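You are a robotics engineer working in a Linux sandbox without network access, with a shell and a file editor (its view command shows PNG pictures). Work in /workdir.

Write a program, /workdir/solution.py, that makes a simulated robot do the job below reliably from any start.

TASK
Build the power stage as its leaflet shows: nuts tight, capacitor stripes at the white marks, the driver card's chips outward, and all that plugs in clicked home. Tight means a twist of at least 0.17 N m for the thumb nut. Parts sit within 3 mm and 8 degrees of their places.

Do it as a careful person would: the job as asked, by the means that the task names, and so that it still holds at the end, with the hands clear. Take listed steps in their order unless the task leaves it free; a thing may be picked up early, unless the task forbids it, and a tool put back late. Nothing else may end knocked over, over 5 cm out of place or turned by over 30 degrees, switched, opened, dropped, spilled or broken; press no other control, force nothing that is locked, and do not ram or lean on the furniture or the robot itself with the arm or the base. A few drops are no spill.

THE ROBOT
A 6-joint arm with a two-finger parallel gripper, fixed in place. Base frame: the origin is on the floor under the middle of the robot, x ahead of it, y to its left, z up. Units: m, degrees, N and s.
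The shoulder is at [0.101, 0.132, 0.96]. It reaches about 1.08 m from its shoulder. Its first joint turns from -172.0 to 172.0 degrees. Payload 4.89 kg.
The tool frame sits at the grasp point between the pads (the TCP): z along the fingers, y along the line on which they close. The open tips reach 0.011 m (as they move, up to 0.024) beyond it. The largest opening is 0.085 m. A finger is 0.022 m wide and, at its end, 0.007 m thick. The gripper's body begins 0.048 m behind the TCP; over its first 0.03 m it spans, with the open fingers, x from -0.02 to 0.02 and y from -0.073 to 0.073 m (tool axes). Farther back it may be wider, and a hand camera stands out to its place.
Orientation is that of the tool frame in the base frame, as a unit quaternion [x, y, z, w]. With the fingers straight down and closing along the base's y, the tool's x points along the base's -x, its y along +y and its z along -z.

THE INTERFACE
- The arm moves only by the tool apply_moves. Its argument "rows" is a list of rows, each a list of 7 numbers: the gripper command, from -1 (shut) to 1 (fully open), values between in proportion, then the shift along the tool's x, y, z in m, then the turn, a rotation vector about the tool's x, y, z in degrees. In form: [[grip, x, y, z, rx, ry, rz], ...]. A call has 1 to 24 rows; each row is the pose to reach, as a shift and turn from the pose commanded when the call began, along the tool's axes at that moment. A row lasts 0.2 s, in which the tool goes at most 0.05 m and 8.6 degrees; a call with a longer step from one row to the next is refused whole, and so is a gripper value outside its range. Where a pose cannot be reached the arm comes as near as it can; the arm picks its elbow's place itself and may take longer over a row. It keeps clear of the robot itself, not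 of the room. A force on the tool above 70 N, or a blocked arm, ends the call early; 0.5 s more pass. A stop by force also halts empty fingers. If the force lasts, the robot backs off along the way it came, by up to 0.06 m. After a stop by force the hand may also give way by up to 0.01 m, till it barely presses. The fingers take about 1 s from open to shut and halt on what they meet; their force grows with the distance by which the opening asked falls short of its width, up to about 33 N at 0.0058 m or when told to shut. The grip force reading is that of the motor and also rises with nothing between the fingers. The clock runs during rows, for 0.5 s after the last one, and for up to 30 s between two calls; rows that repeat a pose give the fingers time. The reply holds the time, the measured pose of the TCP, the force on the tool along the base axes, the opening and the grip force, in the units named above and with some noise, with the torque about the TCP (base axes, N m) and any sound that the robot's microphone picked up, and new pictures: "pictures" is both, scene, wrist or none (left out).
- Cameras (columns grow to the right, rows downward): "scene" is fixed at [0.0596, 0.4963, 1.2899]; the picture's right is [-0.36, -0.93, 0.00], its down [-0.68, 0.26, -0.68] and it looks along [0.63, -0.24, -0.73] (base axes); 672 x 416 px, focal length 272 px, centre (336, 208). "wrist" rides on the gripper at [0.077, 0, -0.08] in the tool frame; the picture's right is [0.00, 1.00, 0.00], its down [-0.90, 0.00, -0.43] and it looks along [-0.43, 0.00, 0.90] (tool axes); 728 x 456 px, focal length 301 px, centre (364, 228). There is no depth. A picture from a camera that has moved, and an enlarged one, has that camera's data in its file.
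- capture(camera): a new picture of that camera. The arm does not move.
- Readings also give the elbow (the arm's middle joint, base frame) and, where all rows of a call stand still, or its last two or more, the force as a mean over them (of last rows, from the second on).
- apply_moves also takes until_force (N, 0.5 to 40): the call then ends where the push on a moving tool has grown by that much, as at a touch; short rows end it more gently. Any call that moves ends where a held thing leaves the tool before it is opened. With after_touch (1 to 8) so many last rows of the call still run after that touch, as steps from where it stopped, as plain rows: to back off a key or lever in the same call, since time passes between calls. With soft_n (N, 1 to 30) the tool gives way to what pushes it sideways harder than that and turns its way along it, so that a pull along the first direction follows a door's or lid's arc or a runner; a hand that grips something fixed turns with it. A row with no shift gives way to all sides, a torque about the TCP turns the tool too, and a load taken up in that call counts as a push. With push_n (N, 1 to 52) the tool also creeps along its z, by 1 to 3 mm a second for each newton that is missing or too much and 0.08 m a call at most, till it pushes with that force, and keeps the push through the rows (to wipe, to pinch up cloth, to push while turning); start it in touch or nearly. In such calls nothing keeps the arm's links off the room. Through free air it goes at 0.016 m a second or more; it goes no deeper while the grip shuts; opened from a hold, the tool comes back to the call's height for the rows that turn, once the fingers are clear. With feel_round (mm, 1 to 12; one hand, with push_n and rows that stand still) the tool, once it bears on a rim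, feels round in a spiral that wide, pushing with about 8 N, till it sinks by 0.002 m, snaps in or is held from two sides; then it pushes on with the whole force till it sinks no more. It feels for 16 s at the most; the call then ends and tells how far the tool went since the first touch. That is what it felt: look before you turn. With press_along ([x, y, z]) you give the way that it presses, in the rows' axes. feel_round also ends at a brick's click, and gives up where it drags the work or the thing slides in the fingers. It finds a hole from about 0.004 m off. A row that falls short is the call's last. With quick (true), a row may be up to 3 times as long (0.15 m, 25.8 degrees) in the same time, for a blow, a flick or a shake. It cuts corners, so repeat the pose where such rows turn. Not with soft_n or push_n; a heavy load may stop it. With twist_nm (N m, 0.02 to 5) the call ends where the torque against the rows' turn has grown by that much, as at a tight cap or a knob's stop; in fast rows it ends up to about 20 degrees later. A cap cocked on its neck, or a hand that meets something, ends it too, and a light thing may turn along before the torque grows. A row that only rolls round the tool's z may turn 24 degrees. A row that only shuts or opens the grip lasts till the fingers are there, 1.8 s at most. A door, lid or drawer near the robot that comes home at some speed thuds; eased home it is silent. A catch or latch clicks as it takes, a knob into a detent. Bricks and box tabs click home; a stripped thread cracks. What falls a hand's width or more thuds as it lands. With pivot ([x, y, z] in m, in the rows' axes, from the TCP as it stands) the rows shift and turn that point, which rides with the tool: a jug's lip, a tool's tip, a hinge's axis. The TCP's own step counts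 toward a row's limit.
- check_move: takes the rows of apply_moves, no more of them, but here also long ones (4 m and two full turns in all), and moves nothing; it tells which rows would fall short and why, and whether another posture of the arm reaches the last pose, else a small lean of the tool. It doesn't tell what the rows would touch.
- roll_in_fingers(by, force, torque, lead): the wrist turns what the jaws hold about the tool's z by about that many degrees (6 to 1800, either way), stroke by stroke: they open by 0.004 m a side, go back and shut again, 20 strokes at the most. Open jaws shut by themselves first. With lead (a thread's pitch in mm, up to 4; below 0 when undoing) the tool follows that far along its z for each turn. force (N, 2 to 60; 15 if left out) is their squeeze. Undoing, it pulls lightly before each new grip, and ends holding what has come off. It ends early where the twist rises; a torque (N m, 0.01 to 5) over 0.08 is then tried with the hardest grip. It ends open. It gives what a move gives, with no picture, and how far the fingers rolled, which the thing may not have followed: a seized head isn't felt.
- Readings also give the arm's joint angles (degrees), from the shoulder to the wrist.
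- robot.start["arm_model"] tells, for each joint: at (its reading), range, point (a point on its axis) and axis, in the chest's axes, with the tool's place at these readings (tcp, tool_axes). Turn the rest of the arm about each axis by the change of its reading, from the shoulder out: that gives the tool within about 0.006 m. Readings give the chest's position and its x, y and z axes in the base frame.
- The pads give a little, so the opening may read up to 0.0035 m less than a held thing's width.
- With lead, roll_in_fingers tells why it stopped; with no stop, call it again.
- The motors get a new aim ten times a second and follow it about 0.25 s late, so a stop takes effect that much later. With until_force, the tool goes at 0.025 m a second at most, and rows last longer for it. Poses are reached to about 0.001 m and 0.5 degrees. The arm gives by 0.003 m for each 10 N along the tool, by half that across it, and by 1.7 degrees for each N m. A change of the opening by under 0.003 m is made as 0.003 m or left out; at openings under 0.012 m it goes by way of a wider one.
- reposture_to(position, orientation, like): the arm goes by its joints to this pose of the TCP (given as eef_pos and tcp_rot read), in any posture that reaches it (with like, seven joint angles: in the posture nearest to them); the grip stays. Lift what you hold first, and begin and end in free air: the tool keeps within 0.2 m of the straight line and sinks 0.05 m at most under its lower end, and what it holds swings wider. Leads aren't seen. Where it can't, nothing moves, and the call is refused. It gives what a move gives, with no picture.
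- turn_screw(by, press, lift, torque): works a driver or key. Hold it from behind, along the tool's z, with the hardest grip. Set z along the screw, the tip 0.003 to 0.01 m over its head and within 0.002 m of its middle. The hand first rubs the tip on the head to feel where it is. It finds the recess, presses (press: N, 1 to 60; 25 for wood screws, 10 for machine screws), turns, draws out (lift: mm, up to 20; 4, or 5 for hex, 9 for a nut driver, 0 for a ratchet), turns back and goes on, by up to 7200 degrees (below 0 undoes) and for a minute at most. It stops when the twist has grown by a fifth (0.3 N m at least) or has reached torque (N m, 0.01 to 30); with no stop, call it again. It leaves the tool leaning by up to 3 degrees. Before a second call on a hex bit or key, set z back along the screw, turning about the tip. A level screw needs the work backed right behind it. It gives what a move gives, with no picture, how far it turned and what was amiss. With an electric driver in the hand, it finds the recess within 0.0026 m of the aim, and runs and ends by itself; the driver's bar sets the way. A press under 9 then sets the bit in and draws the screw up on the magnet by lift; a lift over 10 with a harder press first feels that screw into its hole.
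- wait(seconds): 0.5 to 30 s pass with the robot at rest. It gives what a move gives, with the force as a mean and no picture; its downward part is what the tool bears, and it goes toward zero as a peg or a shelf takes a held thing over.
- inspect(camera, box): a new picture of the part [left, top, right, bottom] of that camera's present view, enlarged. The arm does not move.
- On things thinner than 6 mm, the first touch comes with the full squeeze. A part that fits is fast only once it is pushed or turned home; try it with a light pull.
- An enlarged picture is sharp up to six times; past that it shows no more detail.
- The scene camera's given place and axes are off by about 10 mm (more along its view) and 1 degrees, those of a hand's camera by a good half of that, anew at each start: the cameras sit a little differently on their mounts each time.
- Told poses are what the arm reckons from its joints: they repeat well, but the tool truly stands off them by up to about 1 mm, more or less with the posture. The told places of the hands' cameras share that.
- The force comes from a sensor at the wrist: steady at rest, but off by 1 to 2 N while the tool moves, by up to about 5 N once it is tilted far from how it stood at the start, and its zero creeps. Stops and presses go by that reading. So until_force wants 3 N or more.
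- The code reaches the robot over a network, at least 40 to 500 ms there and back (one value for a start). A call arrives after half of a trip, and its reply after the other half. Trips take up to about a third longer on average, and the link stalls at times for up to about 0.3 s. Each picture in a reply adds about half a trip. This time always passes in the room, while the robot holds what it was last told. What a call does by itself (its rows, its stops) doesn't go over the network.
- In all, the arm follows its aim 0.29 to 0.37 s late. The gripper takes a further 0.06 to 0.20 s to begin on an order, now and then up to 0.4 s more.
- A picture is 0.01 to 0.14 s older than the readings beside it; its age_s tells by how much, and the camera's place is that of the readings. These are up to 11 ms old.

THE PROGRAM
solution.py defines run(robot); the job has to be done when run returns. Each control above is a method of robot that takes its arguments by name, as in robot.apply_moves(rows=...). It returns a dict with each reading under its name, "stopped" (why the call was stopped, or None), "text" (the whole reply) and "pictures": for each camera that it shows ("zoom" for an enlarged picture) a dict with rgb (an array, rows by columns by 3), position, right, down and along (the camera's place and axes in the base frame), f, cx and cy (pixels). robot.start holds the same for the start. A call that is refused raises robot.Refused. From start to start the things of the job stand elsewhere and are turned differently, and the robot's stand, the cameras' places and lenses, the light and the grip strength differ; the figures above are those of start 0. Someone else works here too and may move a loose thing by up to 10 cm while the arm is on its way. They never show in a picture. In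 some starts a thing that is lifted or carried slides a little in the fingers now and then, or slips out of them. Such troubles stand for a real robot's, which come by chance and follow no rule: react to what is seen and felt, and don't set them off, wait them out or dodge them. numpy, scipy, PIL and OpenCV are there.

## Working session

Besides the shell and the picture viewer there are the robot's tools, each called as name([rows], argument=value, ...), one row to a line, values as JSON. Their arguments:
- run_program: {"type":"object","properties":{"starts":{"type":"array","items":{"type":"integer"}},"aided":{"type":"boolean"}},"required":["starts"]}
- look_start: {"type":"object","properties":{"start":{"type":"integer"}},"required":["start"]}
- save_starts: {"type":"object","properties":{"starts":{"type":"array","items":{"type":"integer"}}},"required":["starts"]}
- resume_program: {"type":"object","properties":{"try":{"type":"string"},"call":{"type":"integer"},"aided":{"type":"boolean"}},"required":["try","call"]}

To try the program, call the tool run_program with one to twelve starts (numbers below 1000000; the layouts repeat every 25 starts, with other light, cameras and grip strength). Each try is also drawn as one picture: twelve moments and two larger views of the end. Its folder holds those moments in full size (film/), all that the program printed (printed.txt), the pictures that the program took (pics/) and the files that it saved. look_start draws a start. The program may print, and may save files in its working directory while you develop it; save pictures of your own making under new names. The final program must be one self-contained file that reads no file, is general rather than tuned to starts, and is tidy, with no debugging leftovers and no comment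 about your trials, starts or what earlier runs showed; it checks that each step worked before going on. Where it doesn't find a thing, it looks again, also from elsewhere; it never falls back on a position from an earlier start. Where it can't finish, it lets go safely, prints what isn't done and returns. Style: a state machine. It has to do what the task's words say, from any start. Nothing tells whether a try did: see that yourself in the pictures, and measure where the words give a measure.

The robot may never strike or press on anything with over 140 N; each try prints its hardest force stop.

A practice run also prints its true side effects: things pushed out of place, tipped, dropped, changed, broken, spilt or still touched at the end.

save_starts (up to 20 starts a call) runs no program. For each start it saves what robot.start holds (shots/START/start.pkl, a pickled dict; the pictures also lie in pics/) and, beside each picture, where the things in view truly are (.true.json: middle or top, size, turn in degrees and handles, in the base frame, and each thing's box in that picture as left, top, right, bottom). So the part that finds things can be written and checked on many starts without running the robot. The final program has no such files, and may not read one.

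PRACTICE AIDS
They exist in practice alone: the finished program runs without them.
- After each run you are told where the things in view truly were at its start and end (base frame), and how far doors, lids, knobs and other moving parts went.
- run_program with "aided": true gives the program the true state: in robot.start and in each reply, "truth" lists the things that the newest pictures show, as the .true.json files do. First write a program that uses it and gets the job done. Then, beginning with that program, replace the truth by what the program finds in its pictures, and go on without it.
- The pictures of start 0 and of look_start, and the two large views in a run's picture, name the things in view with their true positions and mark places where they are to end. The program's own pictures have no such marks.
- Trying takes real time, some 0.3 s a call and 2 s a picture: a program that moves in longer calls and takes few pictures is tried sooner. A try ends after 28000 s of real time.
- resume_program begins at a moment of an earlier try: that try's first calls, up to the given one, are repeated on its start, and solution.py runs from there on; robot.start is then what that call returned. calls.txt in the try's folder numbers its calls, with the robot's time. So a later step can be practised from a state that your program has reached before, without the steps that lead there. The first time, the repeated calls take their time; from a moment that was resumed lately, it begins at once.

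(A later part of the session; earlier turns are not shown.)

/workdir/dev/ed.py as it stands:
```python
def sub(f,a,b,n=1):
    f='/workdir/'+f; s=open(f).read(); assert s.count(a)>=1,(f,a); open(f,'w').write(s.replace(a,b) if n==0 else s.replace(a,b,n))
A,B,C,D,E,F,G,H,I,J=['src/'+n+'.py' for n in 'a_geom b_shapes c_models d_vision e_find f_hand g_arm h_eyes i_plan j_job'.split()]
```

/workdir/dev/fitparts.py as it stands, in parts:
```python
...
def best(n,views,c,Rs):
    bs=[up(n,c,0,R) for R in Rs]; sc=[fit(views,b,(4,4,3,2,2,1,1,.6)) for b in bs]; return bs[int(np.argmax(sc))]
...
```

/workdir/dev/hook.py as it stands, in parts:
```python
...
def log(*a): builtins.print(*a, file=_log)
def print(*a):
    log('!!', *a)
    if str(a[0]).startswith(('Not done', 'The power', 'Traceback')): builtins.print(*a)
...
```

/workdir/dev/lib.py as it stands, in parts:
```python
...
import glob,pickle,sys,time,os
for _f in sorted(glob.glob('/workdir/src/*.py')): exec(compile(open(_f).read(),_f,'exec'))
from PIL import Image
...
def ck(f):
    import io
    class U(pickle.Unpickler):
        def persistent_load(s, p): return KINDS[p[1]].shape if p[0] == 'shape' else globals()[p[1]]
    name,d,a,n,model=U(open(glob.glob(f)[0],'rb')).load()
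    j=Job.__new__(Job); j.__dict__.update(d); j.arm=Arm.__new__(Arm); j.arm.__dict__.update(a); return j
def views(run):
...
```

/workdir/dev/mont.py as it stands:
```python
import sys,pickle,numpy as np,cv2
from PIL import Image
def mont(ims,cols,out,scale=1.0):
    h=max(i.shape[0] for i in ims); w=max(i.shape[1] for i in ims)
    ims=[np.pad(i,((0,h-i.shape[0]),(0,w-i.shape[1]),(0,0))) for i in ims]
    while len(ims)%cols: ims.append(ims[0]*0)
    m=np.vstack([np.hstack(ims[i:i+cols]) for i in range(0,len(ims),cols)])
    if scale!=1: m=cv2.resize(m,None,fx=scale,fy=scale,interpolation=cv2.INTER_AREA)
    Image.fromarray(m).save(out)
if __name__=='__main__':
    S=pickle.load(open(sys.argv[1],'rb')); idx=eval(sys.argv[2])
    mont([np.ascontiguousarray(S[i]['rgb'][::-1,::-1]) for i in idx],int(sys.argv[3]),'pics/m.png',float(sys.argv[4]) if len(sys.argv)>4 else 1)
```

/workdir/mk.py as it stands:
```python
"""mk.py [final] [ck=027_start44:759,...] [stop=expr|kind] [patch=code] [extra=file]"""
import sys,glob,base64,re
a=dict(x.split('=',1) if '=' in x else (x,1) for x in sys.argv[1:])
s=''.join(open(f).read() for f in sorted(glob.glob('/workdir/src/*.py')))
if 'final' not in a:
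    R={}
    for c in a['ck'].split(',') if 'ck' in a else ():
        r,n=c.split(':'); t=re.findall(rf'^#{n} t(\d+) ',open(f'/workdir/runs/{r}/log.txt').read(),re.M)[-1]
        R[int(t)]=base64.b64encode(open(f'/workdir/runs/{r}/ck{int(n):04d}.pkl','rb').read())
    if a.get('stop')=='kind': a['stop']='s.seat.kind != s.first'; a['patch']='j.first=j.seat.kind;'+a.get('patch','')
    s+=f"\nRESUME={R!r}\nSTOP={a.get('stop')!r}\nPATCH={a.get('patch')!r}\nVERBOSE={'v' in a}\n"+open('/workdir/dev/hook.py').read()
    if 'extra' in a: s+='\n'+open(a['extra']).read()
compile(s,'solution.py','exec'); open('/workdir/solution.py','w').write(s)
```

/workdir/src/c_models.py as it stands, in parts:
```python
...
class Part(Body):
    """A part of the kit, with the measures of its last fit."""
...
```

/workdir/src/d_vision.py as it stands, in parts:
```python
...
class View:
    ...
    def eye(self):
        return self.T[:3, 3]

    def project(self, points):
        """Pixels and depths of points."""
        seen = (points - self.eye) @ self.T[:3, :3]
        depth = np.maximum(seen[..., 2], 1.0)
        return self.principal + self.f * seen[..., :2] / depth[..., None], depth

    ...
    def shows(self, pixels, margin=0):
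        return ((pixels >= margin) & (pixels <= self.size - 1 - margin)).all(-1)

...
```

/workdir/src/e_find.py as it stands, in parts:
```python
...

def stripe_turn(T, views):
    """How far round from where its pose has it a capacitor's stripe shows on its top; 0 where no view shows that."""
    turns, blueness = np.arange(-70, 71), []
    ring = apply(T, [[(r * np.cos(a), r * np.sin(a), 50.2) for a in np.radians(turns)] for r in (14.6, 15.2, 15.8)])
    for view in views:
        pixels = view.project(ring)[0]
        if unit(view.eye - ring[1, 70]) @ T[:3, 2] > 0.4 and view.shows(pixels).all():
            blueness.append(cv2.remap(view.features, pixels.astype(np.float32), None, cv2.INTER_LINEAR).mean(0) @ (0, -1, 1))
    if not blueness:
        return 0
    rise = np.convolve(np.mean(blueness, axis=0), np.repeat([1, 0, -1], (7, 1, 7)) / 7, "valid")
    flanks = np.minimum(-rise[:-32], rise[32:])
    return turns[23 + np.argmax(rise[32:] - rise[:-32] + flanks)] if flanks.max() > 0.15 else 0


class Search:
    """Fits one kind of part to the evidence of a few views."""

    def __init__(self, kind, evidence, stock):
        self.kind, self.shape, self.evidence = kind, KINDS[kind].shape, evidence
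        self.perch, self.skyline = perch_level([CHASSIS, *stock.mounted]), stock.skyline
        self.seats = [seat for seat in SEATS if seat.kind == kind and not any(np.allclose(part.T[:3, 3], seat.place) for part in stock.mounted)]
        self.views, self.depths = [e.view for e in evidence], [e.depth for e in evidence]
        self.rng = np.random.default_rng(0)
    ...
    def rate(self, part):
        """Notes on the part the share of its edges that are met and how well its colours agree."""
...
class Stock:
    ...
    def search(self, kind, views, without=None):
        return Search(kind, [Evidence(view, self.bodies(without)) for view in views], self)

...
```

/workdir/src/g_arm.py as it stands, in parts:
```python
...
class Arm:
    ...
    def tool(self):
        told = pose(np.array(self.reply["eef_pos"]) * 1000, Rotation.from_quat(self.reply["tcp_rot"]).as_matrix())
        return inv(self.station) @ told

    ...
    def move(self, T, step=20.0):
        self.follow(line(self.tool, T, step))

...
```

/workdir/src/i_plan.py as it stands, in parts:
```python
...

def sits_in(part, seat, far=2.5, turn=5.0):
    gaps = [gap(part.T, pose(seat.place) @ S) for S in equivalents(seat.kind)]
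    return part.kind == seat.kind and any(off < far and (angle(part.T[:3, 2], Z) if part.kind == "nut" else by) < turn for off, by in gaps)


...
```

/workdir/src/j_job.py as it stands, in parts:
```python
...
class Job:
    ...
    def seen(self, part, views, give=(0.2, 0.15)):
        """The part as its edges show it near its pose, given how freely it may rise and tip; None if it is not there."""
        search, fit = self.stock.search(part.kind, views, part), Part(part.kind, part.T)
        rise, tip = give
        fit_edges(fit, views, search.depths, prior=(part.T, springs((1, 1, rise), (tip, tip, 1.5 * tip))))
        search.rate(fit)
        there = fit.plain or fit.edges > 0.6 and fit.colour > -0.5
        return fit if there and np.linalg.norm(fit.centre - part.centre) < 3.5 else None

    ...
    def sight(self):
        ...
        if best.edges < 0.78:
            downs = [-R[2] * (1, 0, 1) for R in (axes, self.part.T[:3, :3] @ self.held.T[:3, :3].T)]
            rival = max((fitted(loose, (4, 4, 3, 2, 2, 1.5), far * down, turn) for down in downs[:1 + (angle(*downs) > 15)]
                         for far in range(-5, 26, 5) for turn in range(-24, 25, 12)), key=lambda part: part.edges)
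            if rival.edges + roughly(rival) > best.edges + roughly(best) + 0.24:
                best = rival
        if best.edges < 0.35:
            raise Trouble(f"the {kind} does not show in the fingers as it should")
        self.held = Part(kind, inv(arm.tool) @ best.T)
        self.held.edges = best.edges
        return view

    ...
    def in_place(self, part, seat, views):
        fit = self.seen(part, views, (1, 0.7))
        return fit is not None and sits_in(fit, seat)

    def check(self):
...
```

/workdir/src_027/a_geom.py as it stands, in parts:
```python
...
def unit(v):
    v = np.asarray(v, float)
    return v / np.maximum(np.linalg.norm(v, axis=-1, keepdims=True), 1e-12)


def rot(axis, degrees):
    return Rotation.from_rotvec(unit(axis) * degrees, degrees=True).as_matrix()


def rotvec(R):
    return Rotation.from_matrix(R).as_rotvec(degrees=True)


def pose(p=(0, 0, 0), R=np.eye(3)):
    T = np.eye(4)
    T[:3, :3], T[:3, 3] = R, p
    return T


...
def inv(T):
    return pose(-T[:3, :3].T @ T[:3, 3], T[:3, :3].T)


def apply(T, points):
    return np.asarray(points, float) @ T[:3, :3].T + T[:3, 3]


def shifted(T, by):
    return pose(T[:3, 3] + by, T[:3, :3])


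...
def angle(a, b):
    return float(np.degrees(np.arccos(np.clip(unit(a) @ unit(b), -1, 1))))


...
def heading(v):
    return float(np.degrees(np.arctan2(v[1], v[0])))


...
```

```bash
cd /workdir && grep -n "DROP capacitor" runs/044_start38/log.txt; awk '/DROP capacitor/{c++} c>=1' runs/044_start38/log.txt | grep -n -B14 -A8 "snap" | head -90
```

```text
511:!! DROP capacitor ('settle', 1) [71. 48. 61.]
621:!! DROP capacitor ('travel', 0.9271508703457826) [316. -75. 111.]
19-   sight #602 moved [-0.31  0.27 -0.51] r[ 0.14 -0.29 -0.09] e0.78
20-   #603 apply_moves {'until_force': 6} p[ 366.17 -111.4    49.32] F[ 3.68  2.97 -3.3 ] w34.7  
21-   #604 apply_moves {'until_force': 4} p[ 366.17 -111.54   45.22] F[ 3.68  2.26 -1.9 ] w34.7 stopped in row 6: F was asked; the commanded pose now lies on the row's line, as far along as the tool got 
22-   let go at [ 375.   -119.81    1.62] r[  0.24  -0.12 169.74]
23-#606 t2036 LOCATE capacitor
24-   capacitor [ 375.21 -120.07   25.9 ] tilt 0.4 e0.89 c2.59 -> w35 o49 0>0 cost 0 goal [72. 48. 18.]
25-#610 t2043 GRASP capacitor
26-   seen capacitor #612 ok d[-0.71  0.02 -0.01] r0.0 e0.83 c2.20 a1.11
27-   #614 apply_moves {'until_force': 7} p[ 374.02 -120.23   57.62] F[ 0.78 -0.49 -0.2 ] w48.8  
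28-   #615 apply_moves {'until_force': 7} p[ 375.15 -120.23   51.62] F[ 0.14 -0.42 -0.2 ] w48.8  
29-   w35.0 held [ 0. -0. -0.] r[0. 0. 0.] at [ 374.5  -120.05   25.88]
30-#616 t2060 LIFT capacitor
31-   #617 apply_moves {'until_force': 10} p[ 375.08 -120.3    73.42] F[ 0.78  0.07 -1.3 ] w34.7  
32-#617 t2062 ALIGN capacitor
33:   #619 apply_moves {} p[ 71.38  48.42 116.02] F[ 0.   -2.12 25.1 ] w34.7  {'heard': 'snap'}
34-   sight #620 moved [ 2.15  0.16 -4.46] r[ 0.23  1.05 -0.  ] e0.74
35-   offset [-0.22 -0.11  0.37]
36-#620 t2069 ALIGN capacitor
37-   #621 apply_moves {} p[72.16 50.48 97.72] F[ 0.14 -0.28 24.5 ] w34.7  
38-   sight #622 moved [ 2.42  0.07 25.18] r[-0.25 -0.32  0.01] e0.53
39-   offset [-0.35 -0.17  0.25]
40-#622 t2073 ALIGN capacitor
41-   sight #624 moved [-2.8   0.15 21.62] r[ 0.08  0.98 -0.  ] e0.57
--
82-   w34.0 held [0. 0. 0.] r[0. 0. 0.] at [ 239.53 -106.93   25.84]
83-#660 t2154 LIFT capacitor
84-   #661 apply_moves {'until_force': 10} p[ 239.53 -106.86   73.42] F[ 0.14  0.14 -1.1 ] w34.4  
85-#661 t2156 ALIGN capacitor
86-   sight #663 moved [0.53 0.21 0.02] r[ 0.05  0.03 -0.02] e0.82
87-   offset [-0.39 -0.14  0.34]
88-   settle x1 err [ 0.5  -0.19  0.21] 0.18
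89-   sight #665 moved [-0.15  0.1  -0.05] r[-0.    0.08 -0.01] e0.85
90-   offset [-0.3  -0.07  0.43]
91-   settle x3 err [0.28 0.43 0.17] 0.28
92-#668 t2168 INSERT capacitor
93-   #669 apply_moves {'until_force': 6} p[72.39  0.62 70.22] F[ 0.   -0.28  2.  ] w34.4 stopped in row 10: F was asked; the commanded pose now lies on the row's line, as far along as the tool got 
94-   height 1.6
95-#669 t2170 PRESS capacitor
96:   #670 apply_moves {'until_force': 28} p[71.97  1.33 63.52] F[-0.92 -3.18 26.1 ] w34.0  {'heard': 'snap'}
97-   let go at [71.43  1.25 12.89] r[ 0.12 -0.11 -0.19]
98-#673 t2179 CHECK capacitor
99-   seen capacitor #674 ok d[-0.53  0.03  0.75] r0.1 e0.93 c2.34 a1.22
100-#674 t2179 CHOOSE capacitor
101-#674 t2179 LOCATE capacitor
102-   capacitor [320.13 -24.51  17.69] tilt 87.9 e0.76 c2.43 -> w35 o49 38>50 cost 40 goal [315.03 -74.91   0.  ]
103-#678 t2189 GRASP capacitor
104-   seen capacitor #680 ok d[ 0.51  0.25 -0.04] r0.0 e0.68 c0.55 a0.99
--
139-   w35.0 held [-0. -0. -0.] r[0. 0. 0.] at [ 285.09 -104.98   25.61]
140-#723 t2300 LIFT capacitor
141-   #724 apply_moves {'until_force': 10} p[ 284.85 -105.78   73.22] F[ 0.57 -0.57 -0.9 ] w34.7  
142-#724 t2302 ALIGN capacitor
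143-   sight #726 moved [0.75 0.57 0.06] r[-0.09  0.01  0.01] e0.79
144-   offset [-0.17  0.05  0.29]
145-   settle x1 err [-0.15 -0.08  0.48] 0.43
146-   sight #728 moved [-0.08  0.24 -0.02] r[-0.05  0.08 -0.  ] e0.81
147-   offset [-0.48 -0.07  0.34]
148-   settle x3 err [0.58 0.08 0.35] 0.37
149-#731 t2315 INSERT capacitor
150-   #732 apply_moves {'until_force': 6} p[ 72.48 -47.39  71.02] F[ 0.64 -0.64  0.8 ] w34.7 stopped in row 10: F was asked; the commanded pose now lies on the row's line, as far along as the tool got 
151-   height 1.8
152-#732 t2318 PRESS capacitor
153:   #733 apply_moves {'until_force': 28} p[ 71.84 -46.04  63.32] F[-0.99 -3.68 25.5 ] w34.7  {'heard': 'snap'}
154-   let go at [ 71.13 -46.13  12.19] r[0.5  0.15 0.37]
155-#736 t2326 CHECK capacitor
156-   seen capacitor #737 ok d[-0.46  0.05  0.74] r0.1 e0.93 c2.52 a1.12
157-#737 t2326 CHOOSE capacitor
158-#737 t2326 LOCATE relay
159-   relay [451.59 -87.22   6.15] tilt 80.9 e0.84 c2.94 -> w28 o42 16>70 cost 61 goal [ 390. -105.    0.]
160-#741 t2334 GRASP relay
161-   seen relay #743 ok d[ 0.12  0.05 -0.01] r0.0 e0.98 c2.64 a1.29
--
196-   w28.0 held [ 0. -0.  0.] r[0. 0. 0.] at [144.4   -5.28  40.58]
197-#787 t2432 LIFT relay
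198-   #788 apply_moves {'until_force': 10} p[147.13  -1.68  83.62] F[ 0.21  0.07 -0.9 ] w28.1  
199-#788 t2434 ALIGN relay
200-   sight #791 moved [ 1.23 -0.06  0.26] r[-0.07 -0.11  0.07] e0.88
201-   offset [-0.25  0.18  0.18]
202-   settle x1 err [-0.2  -0.22 -0.44] 0.46
203-   sight #793 moved [-0.42  0.45 -0.1 ] r[-0.11  0.04  0.13] e0.89
204-   offset [-0.47  0.43  0.23]
205-   settle x3 err [-0.32  0.18 -0.27] 0.20
206-#796 t2450 INSERT relay
207-   #797 apply_moves {'until_force': 6} p[143.25  -5.99  61.12] F[0.28 0.14 0.  ] w28.1 stopped in row 7: F was asked; the commanded pose now lies on the row's line, as far along as the tool got 
208-   height 6.4
209-#797 t2452 PRESS relay
210:   #798 apply_moves {'until_force': 28} p[142.75  -6.06  54.42] F[0.85 1.13 2.5 ] w28.1 stopped in row 15: F was asked; the commanded pose now lies on the row's line, as far along as the tool got {'heard': 'snap'}
211-   let go at [142.65  -9.68  17.65] r[   0.53    0.16 -179.82]
212-#800 t2460 CHECK relay
213-   seen relay #801 ok d[-0.53  0.39  0.1 ] r0.1 e1.00 c2.25 a1.06
```

```bash
cd /workdir && cat > /tmp/e.py <<'EOF'
exec(open('/workdir/dev/ed.py').read())
s=open('/workdir/'+E).read(); a=s.index('def stripe_turn'); b=s.index('class Search:')
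s=s[:a]+'''def stripe_turn(part, views):
    """The turn about a capacitor's axis that brings its stripe to where the views show it on its top, if they do."""
    turns, blueness = np.arange(-70, 71), []
    ring = apply(part.T, [[(r * np.cos(a), r * np.sin(a), 50.2) for a in np.radians(turns)] for r in (14.6, 15.2, 15.8)])
    for view in views if part.kind == "capacitor" else ():
        pixels = view.project(ring)[0].astype(np.float32)
        if unit(view.eye - ring[1, 70]) @ part.T[:3, 2] > 0.4 and view.shows(pixels).all():
            blueness.append(cv2.remap(view.features, pixels, None, cv2.INTER_LINEAR).mean(0) @ (0, -1, 1))
    if not blueness:
        return np.eye(4)
    rise = np.convolve(np.mean(blueness, axis=0), np.repeat([1, 0, -1], (7, 1, 7)) / 7, "valid")
    weaker, both = np.minimum(-rise[:-32], rise[32:]), rise[32:] - rise[:-32]
    return pose(R=rot(Z, turns[23 + np.argmax(both + weaker)] if weaker.max() > 0.15 else 0))


'''+s[b:]
open('/workdir/'+E,'w').write(s)
sub(J,'''        search.rate(fit)
''','''        fit.T = fit.T @ stripe_turn(fit, views)
        search.rate(fit)
''')
sub(J,'''        self.held = Part(kind, inv(arm.tool) @ best.T)
''','''        self.held = Part(kind, inv(arm.tool) @ best.T @ stripe_turn(best, [view]))
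''')
sub(I,'far=2.5, turn=5.0','far=2.5, turn=7.0')
EOF
python3 /tmp/e.py
cat > dev/t_cap.py <<'EOF'
exec(open('/workdir/dev/lib.py').read())
import re
tn=lambda p,v:int(round(rotvec(stripe_turn(p,v)[:3,:3])[2]))
for r in sorted(glob.glob('runs/0[234]*_start*')):
    if not os.path.exists(r+'/views.pkl') or not os.path.exists(r+'/log.txt'): continue
    L=open(r+'/log.txt').read()
    out=[];o2=[];o3=[]
    try: V=views(os.path.basename(r))
    except Exception as e: continue
    for m in re.finditer(r'^#(\d+) t\d+ GRASP capacitor\n   seen capacitor #(\d+) ok d\[(.*?)\]',L,re.M):
        j=ck(f'{r}/ck{int(m[1]):04d}.pkl'); p=Part('capacitor',shifted(j.part.T,np.array(m[3].split(),float)))
        (out if angle(p.T[:3,2],Z)<20 else o2).append(tn(p,[V[int(m[2])]]))
    for m in re.finditer(r'^#(\d+) t\d+ SET_DOWN capacitor\n   sight #(\d+) ',L,re.M):
        j=ck(f'{r}/ck{int(m[1]):04d}.pkl'); v=V[int(m[2])]
        o3.append(tn(Part('capacitor',v.tool@j.held.T),[v]))
    for m in re.finditer(r'^#(\d+) t\d+ INSPECT \w+\n   seen module #(\d+) ',L,re.M):
        vs=[V[k] for k in sorted(V.keys()) if int(m[1])<k<=int(m[2])]; j=ck(f'{r}/ck{int(m[1]):04d}.pkl'); res=[]
        for p in j.stock.mounted:
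            if p.kind=='capacitor':
                f=j.seen(p,vs,(1,0.7)); res.append(f and round(heading(f.T[:3,0])))
        o3.append(res)
    if out: print(r,out,o2,o3)
EOF
sed -i 's/j=Job.__new__(Job); j.__dict__.update(d); j.arm=Arm.__new__(Arm); j.arm.__dict__.update(a); return j/j=Job.__new__(Job); j.__dict__.update(d); j.arm=Arm.__new__(Arm); j.arm.__dict__.update(a); j.stock.__dict__.setdefault("skyline",Skyline()); return j/' dev/lib.py; python3 dev/t_cap.py
```

```text
runs/022_start10 [2, 2, 2] [0, 0, 0] [-2, -4, -2, [4, 3, 1]]
runs/022_start12 [0, 0, 1, 1] [-2, 0, 0, -2, -1] [0, 1, -2, -7, -7, [2, 1, 0]]
runs/022_start14 [2, 1, 1] [1, 2] [0, [4, 0, 1]]
runs/022_start15 [0, 1, -1] [0, 1, 0, 0, 1] [2, -2, 0, -2, -1, [1, 2, 1]]
runs/022_start2 [1, 2, 0] [0, -2, 0] [4, -5, 7, [4, 1, 1]]
runs/022_start3 [0, 1, 0] [0, -1, -2, 0] [0, 1, 0, 0, [0, 4, -1]]
runs/022_start5 [1, 1, 1] [0, 0, 0] [2, -5, 1, [-1, 0, -1]]
runs/022_start7 [0, 0, 1] [7, 0, 1, 0] [8, 1, -4, -3, [0, -1, 0]]
runs/022_start8 [0, 0, 0] [0, 0, 0, 0, -2] [0, -1, -2, -5, -1, [2, 1, 1]]
runs/022_start9 [1, 0, 0] [2, -1, -1] [-3, 1, -3, [2, -1, -2]]
runs/026_start0 [-1, 0, -1] [-1, 0, 1] [-2, 0, -9, [0, 0, 0]]
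runs/026_start1 [1, 2, 2] [1, -1] [-1, 0, [2, 1, 1]]
runs/026_start11 [0, 1, 0] [0, -1, 0] [4, 10, 2, [0, 0, 1]]
runs/026_start13 [2, 1, 2] [0, -1, 2, 0] [0, 0, 2, 3, [3, 2, 4]]
runs/026_start16 [1, 1, 1] [1, 0, -1] [0, -3, 0, [1, 0, 1]]
runs/026_start17 [0, 2, 1] [0, 2, -1, 0, -3] [11, 2, -4, 0, 0, [0, 2, 1]]
runs/026_start18 [1, 0, 1] [0, 0, 0] [-5, -3, 0]
runs/026_start4 [1, 1, 2] [0, 0] [-2, 2, [1, 0, 3]]
runs/026_start6 [1, 2, -1] [-2, 4] [-6, 9, 3, [3, 1, 1]]
runs/027_start26 [0, 2, 2] [1, 0] [3, 3, [1, 1, 2]]
runs/027_start28 [0, 2, 0, -1] [0, -1, 0, -2, 1] [0, -2, 0, 0, [3, -2, 0]]
runs/027_start32 [0, 1, 0] [7, 0, 0, -47] [8, -47]
runs/027_start34 [0, 1, 0] [0, 0, -30, 0, 1] [-5, [1, -1, -1]]
runs/027_start37 [0, -1, 3, 1, 3, 2, 2, -1, -1, -1, 0, -1, 1, -2, -1, 0, 1, 2, 0, 2, 1, -2, 1, -2, 0, 2, 2] [-2, -1, 1, -25] [4, 3, -23, 0, -47, -1, -6, 4, 1, 1, -1, -9, -1, 7, -3, 0, -3, 2, -2, 3, 1]
runs/027_start42 [0, 1, -1] [2, 3, -2, 0, 0] [2, 1, 2, 0, 0]
runs/027_start43 [2, 1, 0, 0] [0, 0, 0] [4, 0, 2, [3, 1, -4]]
runs/027_start44 [2, 2, 2, 2, 0] [1, 1, 0, 1] [0, 8, 0, 0, 4, 6, [1, -1, 0]]
runs/037_start25 [-1, 1, -1, 1] [-1, 1, 0, 0] [-2, 0, -4, -3, [1, 2]]
runs/037_start27 [1, 0, 0, 2] [1, 0, 0, 0, 0, 0] [0, 7, 9, 0, 0, 0, [3, -2, 0]]
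runs/037_start29 [1, 1, 1, 1] [0, 0, 0] [3, 0, [2, 0, 0]]
runs/037_start30 [1, 0, -1] [0, 0, 0, 0] [3, 1, 0, [0, 2, 0]]
runs/037_start31 [1, 2, 2, 0] [0, 3, -1] [-2, -5, [2, 2, 1]]
runs/037_start33 [0, -1, 2] [-4, -2, 0, 0, -1] [-11, 0, -3, 2, -1, [3, -1, 1]]
runs/037_start35 [1, 2, 0, 2] [0, 0, 1, 0] [-5, -1, -5, 0, -11, [1, 0, 0]]
runs/037_start36 [0, 1, 1, 0] [0, 0, 0, 0] [1, -2, -3, [2, 1, 1]]
runs/044_start38 [0, -1, 2, 0] [0, 0, 0, 0, 0, 0, 3, 3, 0, -1] [8, 3, 1, 3, [2, 1]]
runs/044_start39 [1, 1, 0, 0, 1] [0, 2, -1] [-2, 0, -2, [1, 0, -1]]
runs/044_start40 [1, 1, 2, 1, 0] [-1, 0, -1, 0, 0] [-2, 0, 0, 0, 4, [2, 0, -1]]
runs/044_start41 [1, 3, 0, 3] [0, 0, -1, 2, 4, -1] [0, 1, 6, 2, 3, [1, -2, 6]]
runs/044_start53 [2, 2, 0, 0, 0] [0, 0, -2, 1] [-1, -1, [3, 0, 0]]
runs/044_start57 [0, 1, 1] [5, 1, 4, 0] [5, 1, 0, [0, 1, 0]]
runs/044_start59 [1, 1, 1, 0, 1] [-1, -1, 1] [-4, -2, 0, [2, 0, 0]]
runs/044_start62 [1, 1, 1, -1, 2, 0] [-1, 1, 0, 3, 0, 0] [-1, 0, 0, [2, 1, 3]]
```

```bash
cd /workdir && cat > /tmp/e.py <<'EOF'
exec(open('/workdir/dev/ed.py').read())
sub(J,'''        fit.T = fit.T @ stripe_turn(fit, views)
''','')
sub(J,'''        self.held = Part(kind, inv(arm.tool) @ best.T @ stripe_turn(best, [view]))
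''','''        self.held = Part(kind, inv(arm.tool) @ best.T @ stripe_turn(best, [view] if self.move.seated else []))
''')
sub(J,'''        return fit is not None and sits_in(fit, seat)
''','''        return fit is not None and sits_in(Part(fit.kind, fit.T @ stripe_turn(fit, views)), seat)
''')
EOF
python3 /tmp/e.py; grep -n "^#77[0-9] " runs/044_start41/log.txt; python3 mk.py ck=044_start41:771 stop=kind "patch=j.stock.skyline=Skyline()"
```

```text
677:#771 t2265 GRASP capacitor
682:#777 t2282 LIFT capacitor
684:#778 t2284 ALIGN capacitor
```

resume_program(try="044_start41", call=771)

```text
start 41: the program ran to its end; ended at 2309 s after 26 calls; force stops 3, the hardest at 92 N; side effects: pressed on blue table with the arm or base; picture: runs/048_start41/film.png
truly, at the start (base frame, m): pink insulator plate middle [0.542, 0.655, 0.759], turned -45.0 degrees; white switching module middle [0.462, 0.549, 0.769], turned -31.0 degrees; pink insulator plate middle [0.489, 0.709, 0.759], turned -45.0 degrees; white switching module middle [0.368, 0.55, 0.769], turned -58.0 degrees; small square fan middle [0.31, 0.597, 0.78], turned 158.0 degrees; thumb nut middle [0.435, 0.462, 0.76], turned -28.0 degrees; thumb nut middle [0.548, 0.442, 0.76], turned 33.0 degrees; thumb nut middle [0.549, 0.38, 0.77], turned -45.0 degrees; thumb nut middle [0.54, 0.325, 0.757], turned -93.0 degrees; red bus bar middle [0.645, 0.297, 0.76], turned -48.0 degrees; blue bus bar middle [0.666, 0.235, 0.766], turned -45.0 degrees; striped capacitor middle [0.786, 0.189, 0.768], turned 72.0 degrees; striped capacitor middle [0.934, 0.153, 0.768], turned -162.0 degrees; striped capacitor middle [0.865, 0.008, 0.767], turned 42.0 degrees; main transformer middle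 [0.861, 0.217, 0.778], turned -33.0 degrees; orange start relay middle [0.874, 0.069, 0.761], turned -112.0 degrees
truly, at the end (base frame, m): pink insulator plate middle [0.631, 0.51, 0.797], turned -45.0 degrees; white switching module middle [0.674, 0.468, 0.817], turned 135.0 degrees; pink insulator plate middle [0.675, 0.468, 0.797], turned -45.0 degrees; white switching module middle [0.632, 0.511, 0.817], turned 135.0 degrees; small square fan middle [0.31, 0.597, 0.78], turned 158.0 degrees; thumb nut middle [0.768, 0.602, 0.76], turned 71.0 degrees; thumb nut middle [0.702, 0.497, 0.823], turned -41.0 degrees; thumb nut middle [0.646, 0.44, 0.823], turned -123.0 degrees; red bus bar middle [0.682, 0.477, 0.835], turned 135.0 degrees; blue bus bar middle [0.665, 0.46, 0.835], turned -46.0 degrees; striped capacitor middle [0.786, 0.19, 0.768], turned 72.0 degrees; striped capacitor middle [0.723, 0.352, 0.793], turned -45.0 degrees; striped capacitor middle [0.866, 0.009, 0.767], turned 42.0 degrees; main transformer middle [0.861, 0.217, 0.778], turned -33.0 degrees; orange start relay middle [0.874, 0.066, 0.761], turned -113.0 degrees; green driver card middle [0.968, 0.26, 0.776], turned -45.0 degrees
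```

```bash
cd /workdir && cat runs/048_start41/log.txt | head -50; wc -l runs/048_start41/calls.txt; grep -n "stop" runs/048_start41/calls.txt | head; sed -n 1,3p runs/048_start41/calls.txt | cut -c1-300; grep -n "^77[0-2]" runs/044_start41/calls.txt | cut -c1-200;  grep -n "^77[0-2]" runs/048_start41/calls.txt | cut -c1-200
```

```text
#771 t2252 GRASP capacitor
   #772 apply_moves {} p[ 284.03 -118.54  199.43] F[-0.35 -0.64  0.  ] w85.2  {'hardest press of base, trunk or arm so far': '763 N', 'stops so far': '7, the hardest at 92 N'}
   #773 apply_moves {} p[ 284.1  -119.03   96.53] F[-0.78 -0.35  0.7 ] w85.2  {'hardest press of base, trunk or arm so far': '763 N', 'stops so far': '7, the hardest at 92 N'}
   seen capacitor #774 NO d[-0.08  0.01 -0.  ] r0.0 e0.03 c-2.83 a1.22
!! The capacitor does not show where it should.
#774 t2261 LOCATE capacitor
   #775 apply_moves {} p[ 217.77 -116.33  164.63] F[-0.78  0.07 -0.6 ] w85.2  {'hardest press of base, trunk or arm so far': '763 N', 'stops so far': '7, the hardest at 92 N'}
   #777 apply_moves {} p[ 282.25 -160.75  173.63] F[-0.57 -0.42  0.  ] w85.2  {'hardest press of base, trunk or arm so far': '763 N', 'stops so far': '7, the hardest at 92 N'}
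   capacitor [ 342.25 -115.33   26.1 ] tilt 1.1 e0.91 c2.63 -> w35 o49 1>0 cost 1 goal [ 72. -48.  18.]
#778 t2268 GRASP capacitor
   #779 apply_moves {} p[ 339.89 -116.58   96.23] F[-0.64 -0.35  0.4 ] w85.2  {'hardest press of base, trunk or arm so far': '763 N', 'stops so far': '7, the hardest at 92 N'}
   seen capacitor #780 ok d[-0.03  0.28  0.02] r0.0 e0.82 c2.58 a1.17
   #781 apply_moves {} p[ 339.89 -116.58   96.33] F[-0.64 -0.07  0.3 ] w49.2  {'hardest press of base, trunk or arm so far': '763 N', 'stops so far': '7, the hardest at 92 N'}
   #782 apply_moves {'until_force': 7} p[ 342.22 -114.81   57.73] F[-0.57 -0.28  0.5 ] w49.2  {'hardest press of base, trunk or arm so far': '763 N', 'stops so far': '7, the hardest at 92 N'}
   #783 apply_moves {'until_force': 7} p[ 341.52 -115.52   51.83] F[-0.78 -0.07  0.5 ] w49.2  {'hardest press of base, trunk or arm so far': '763 N', 'stops so far': '7, the hardest at 92 N'}
   #784 apply_moves {} p[ 341.66 -115.66   52.03] F[-0.78 -0.21  0.6 ] w34.4  {'hardest press of base, trunk or arm so far': '763 N', 'stops so far': '7, the hardest at 92 N'}
   w34.0 held [ 0. -0.  0.] r[0. 0. 0.] at [ 342.22 -115.06   26.12]
#784 t2284 LIFT capacitor
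   #785 apply_moves {'until_force': 10} p[ 341.37 -115.66   73.93] F[-0.85 -0.57 -0.3 ] w34.4  {'hardest press of base, trunk or arm so far': '763 N', 'stops so far': '7, the hardest at 92 N'}
#785 t2286 ALIGN capacitor
   #786 apply_moves {} p[ 71.56 -47.97 103.03] F[-1.13  0.14  0.1 ] w34.4  {'hardest press of base, trunk or arm so far': '763 N', 'stops so far': '7, the hardest at 92 N'}
   sight #787 moved [0.28 0.68 0.01] r[-0.09  0.21  0.01] e0.89
   offset [0.12 0.92 0.28]
   #788 apply_moves {} p[ 72.34 -47.62  80.53] F[-0.21 -0.64 -0.3 ] w34.4  {'hardest press of base, trunk or arm so far': '763 N', 'stops so far': '7, the hardest at 92 N'}
   settle x1 err [-0.05 -0.17  0.04] 0.13
   sight #789 moved [-0.21  0.13 -0.04] r[-0.06  0.18  0.  ] e0.88
   offset [-0.05  1.09  0.28]
   #790 apply_moves {} p[ 72.48 -47.62  79.23] F[-0.07 -0.64  0.1 ] w34.4  {'hardest press of base, trunk or arm so far': '763 N', 'stops so far': '7, the hardest at 92 N'}
   #791 apply_moves {} p[ 72.41 -47.69  79.23] F[-0.5  -0.35  0.3 ] w34.4  {'hardest press of base, trunk or arm so far': '763 N', 'stops so far': '7, the hardest at 92 N'}
   #792 apply_moves {} p[ 72.06 -47.9   79.53] F[-0.42 -0.28 -0.1 ] w34.4  {'hardest press of base, trunk or arm so far': '763 N', 'stops so far': '7, the hardest at 92 N'}
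   settle x3 err [-0.04 -0.33  0.08] 0.21
#792 t2299 INSERT capacitor
   #793 apply_moves {'until_force': 6} p[ 72.13 -47.69  71.33] F[-0.   -0.14  1.3 ] w34.4 stopped in row 9: F was asked; the commanded pose now lies on the row's line, as far along as the tool got {'hardest press of base, trunk or arm so far': '763 N', 'stops so far': '7, the hardest at 92 N'}
   height 2.2
#793 t2302 PRESS capacitor
   #794 apply_moves {'until_force': 28} p[ 71.92 -47.76  70.13] F[-0.42 -0.85  2.7 ] w34.4 stopped in row 13: F was asked; the commanded pose now lies on the row's line, as far along as the tool got {'heard': 'snap', 'hardest press of base, trunk or arm so far': '763 N', 'stops so far': '7, the hardest at 92 N'}
   let go at [ 71.87 -46.98  18.96] r[ 0.13 -0.12 -0.06]
   #795 apply_moves {} p[ 71.92 -47.62  69.03] F[-0.71 -0.42  0.5 ] w41.2  {'hardest press of base, trunk or arm so far': '763 N', 'stops so far': '7, the hardest at 92 N'}
   #796 apply_moves {} p[ 71.85 -47.97 114.73] F[-0.21  0.07 -0.1 ] w41.2  {'hardest press of base, trunk or arm so far': '763 N', 'stops so far': '7, the hardest at 92 N'}
#796 t2309 CHECK capacitor
   seen capacitor #797 ok d[-0.4   0.26  1.14] r0.2 e0.91 c2.11 a1.17
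#797 t2309 CHOOSE capacitor
#797 t2309 LOCATE relay
797 runs/048_start41/calls.txt
1 3.7 s apply_moves
2 3.9 s inspect
3 8.6 s apply_moves
770:770 2265.0 s apply_moves
771:771 2265.2 s inspect
772:772 2273.1 s apply_moves
770:770 2252.1 s apply_moves
771:771 2252.3 s inspect
772:772 2259.5 s apply_moves
```

```bash
cd /workdir && grep -l "stops so far\|hardest press" runs/*/log.txt; for f in $(grep -l "stops so far\|hardest press" runs/*/log.txt); do echo $f; grep -m1 "stops so far\|hardest press" $f | cut -c1-330; done
```

```text
runs/027_start32/log.txt
runs/048_start41/log.txt
runs/027_start32/log.txt
   #844 apply_moves {} p[-165.13   -1.48   98.26] F[-3.18  0.49 -0.3 ] w24.8 stopped in row 5: the force on the tool passed its limit at 70 N (the readings are from after the stop); the commanded pose is now the measured one {'stops so far': '1, the hardest at 70 N'}
runs/048_start41/log.txt
   #772 apply_moves {} p[ 284.03 -118.54  199.43] F[-0.35 -0.64  0.  ] w85.2  {'hardest press of base, trunk or arm so far': '763 N', 'stops so far': '7, the hardest at 92 N'}
```

```bash
cd /workdir && python3 mk.py extra=dev/x_drop.py
```

```text
(no output)
```

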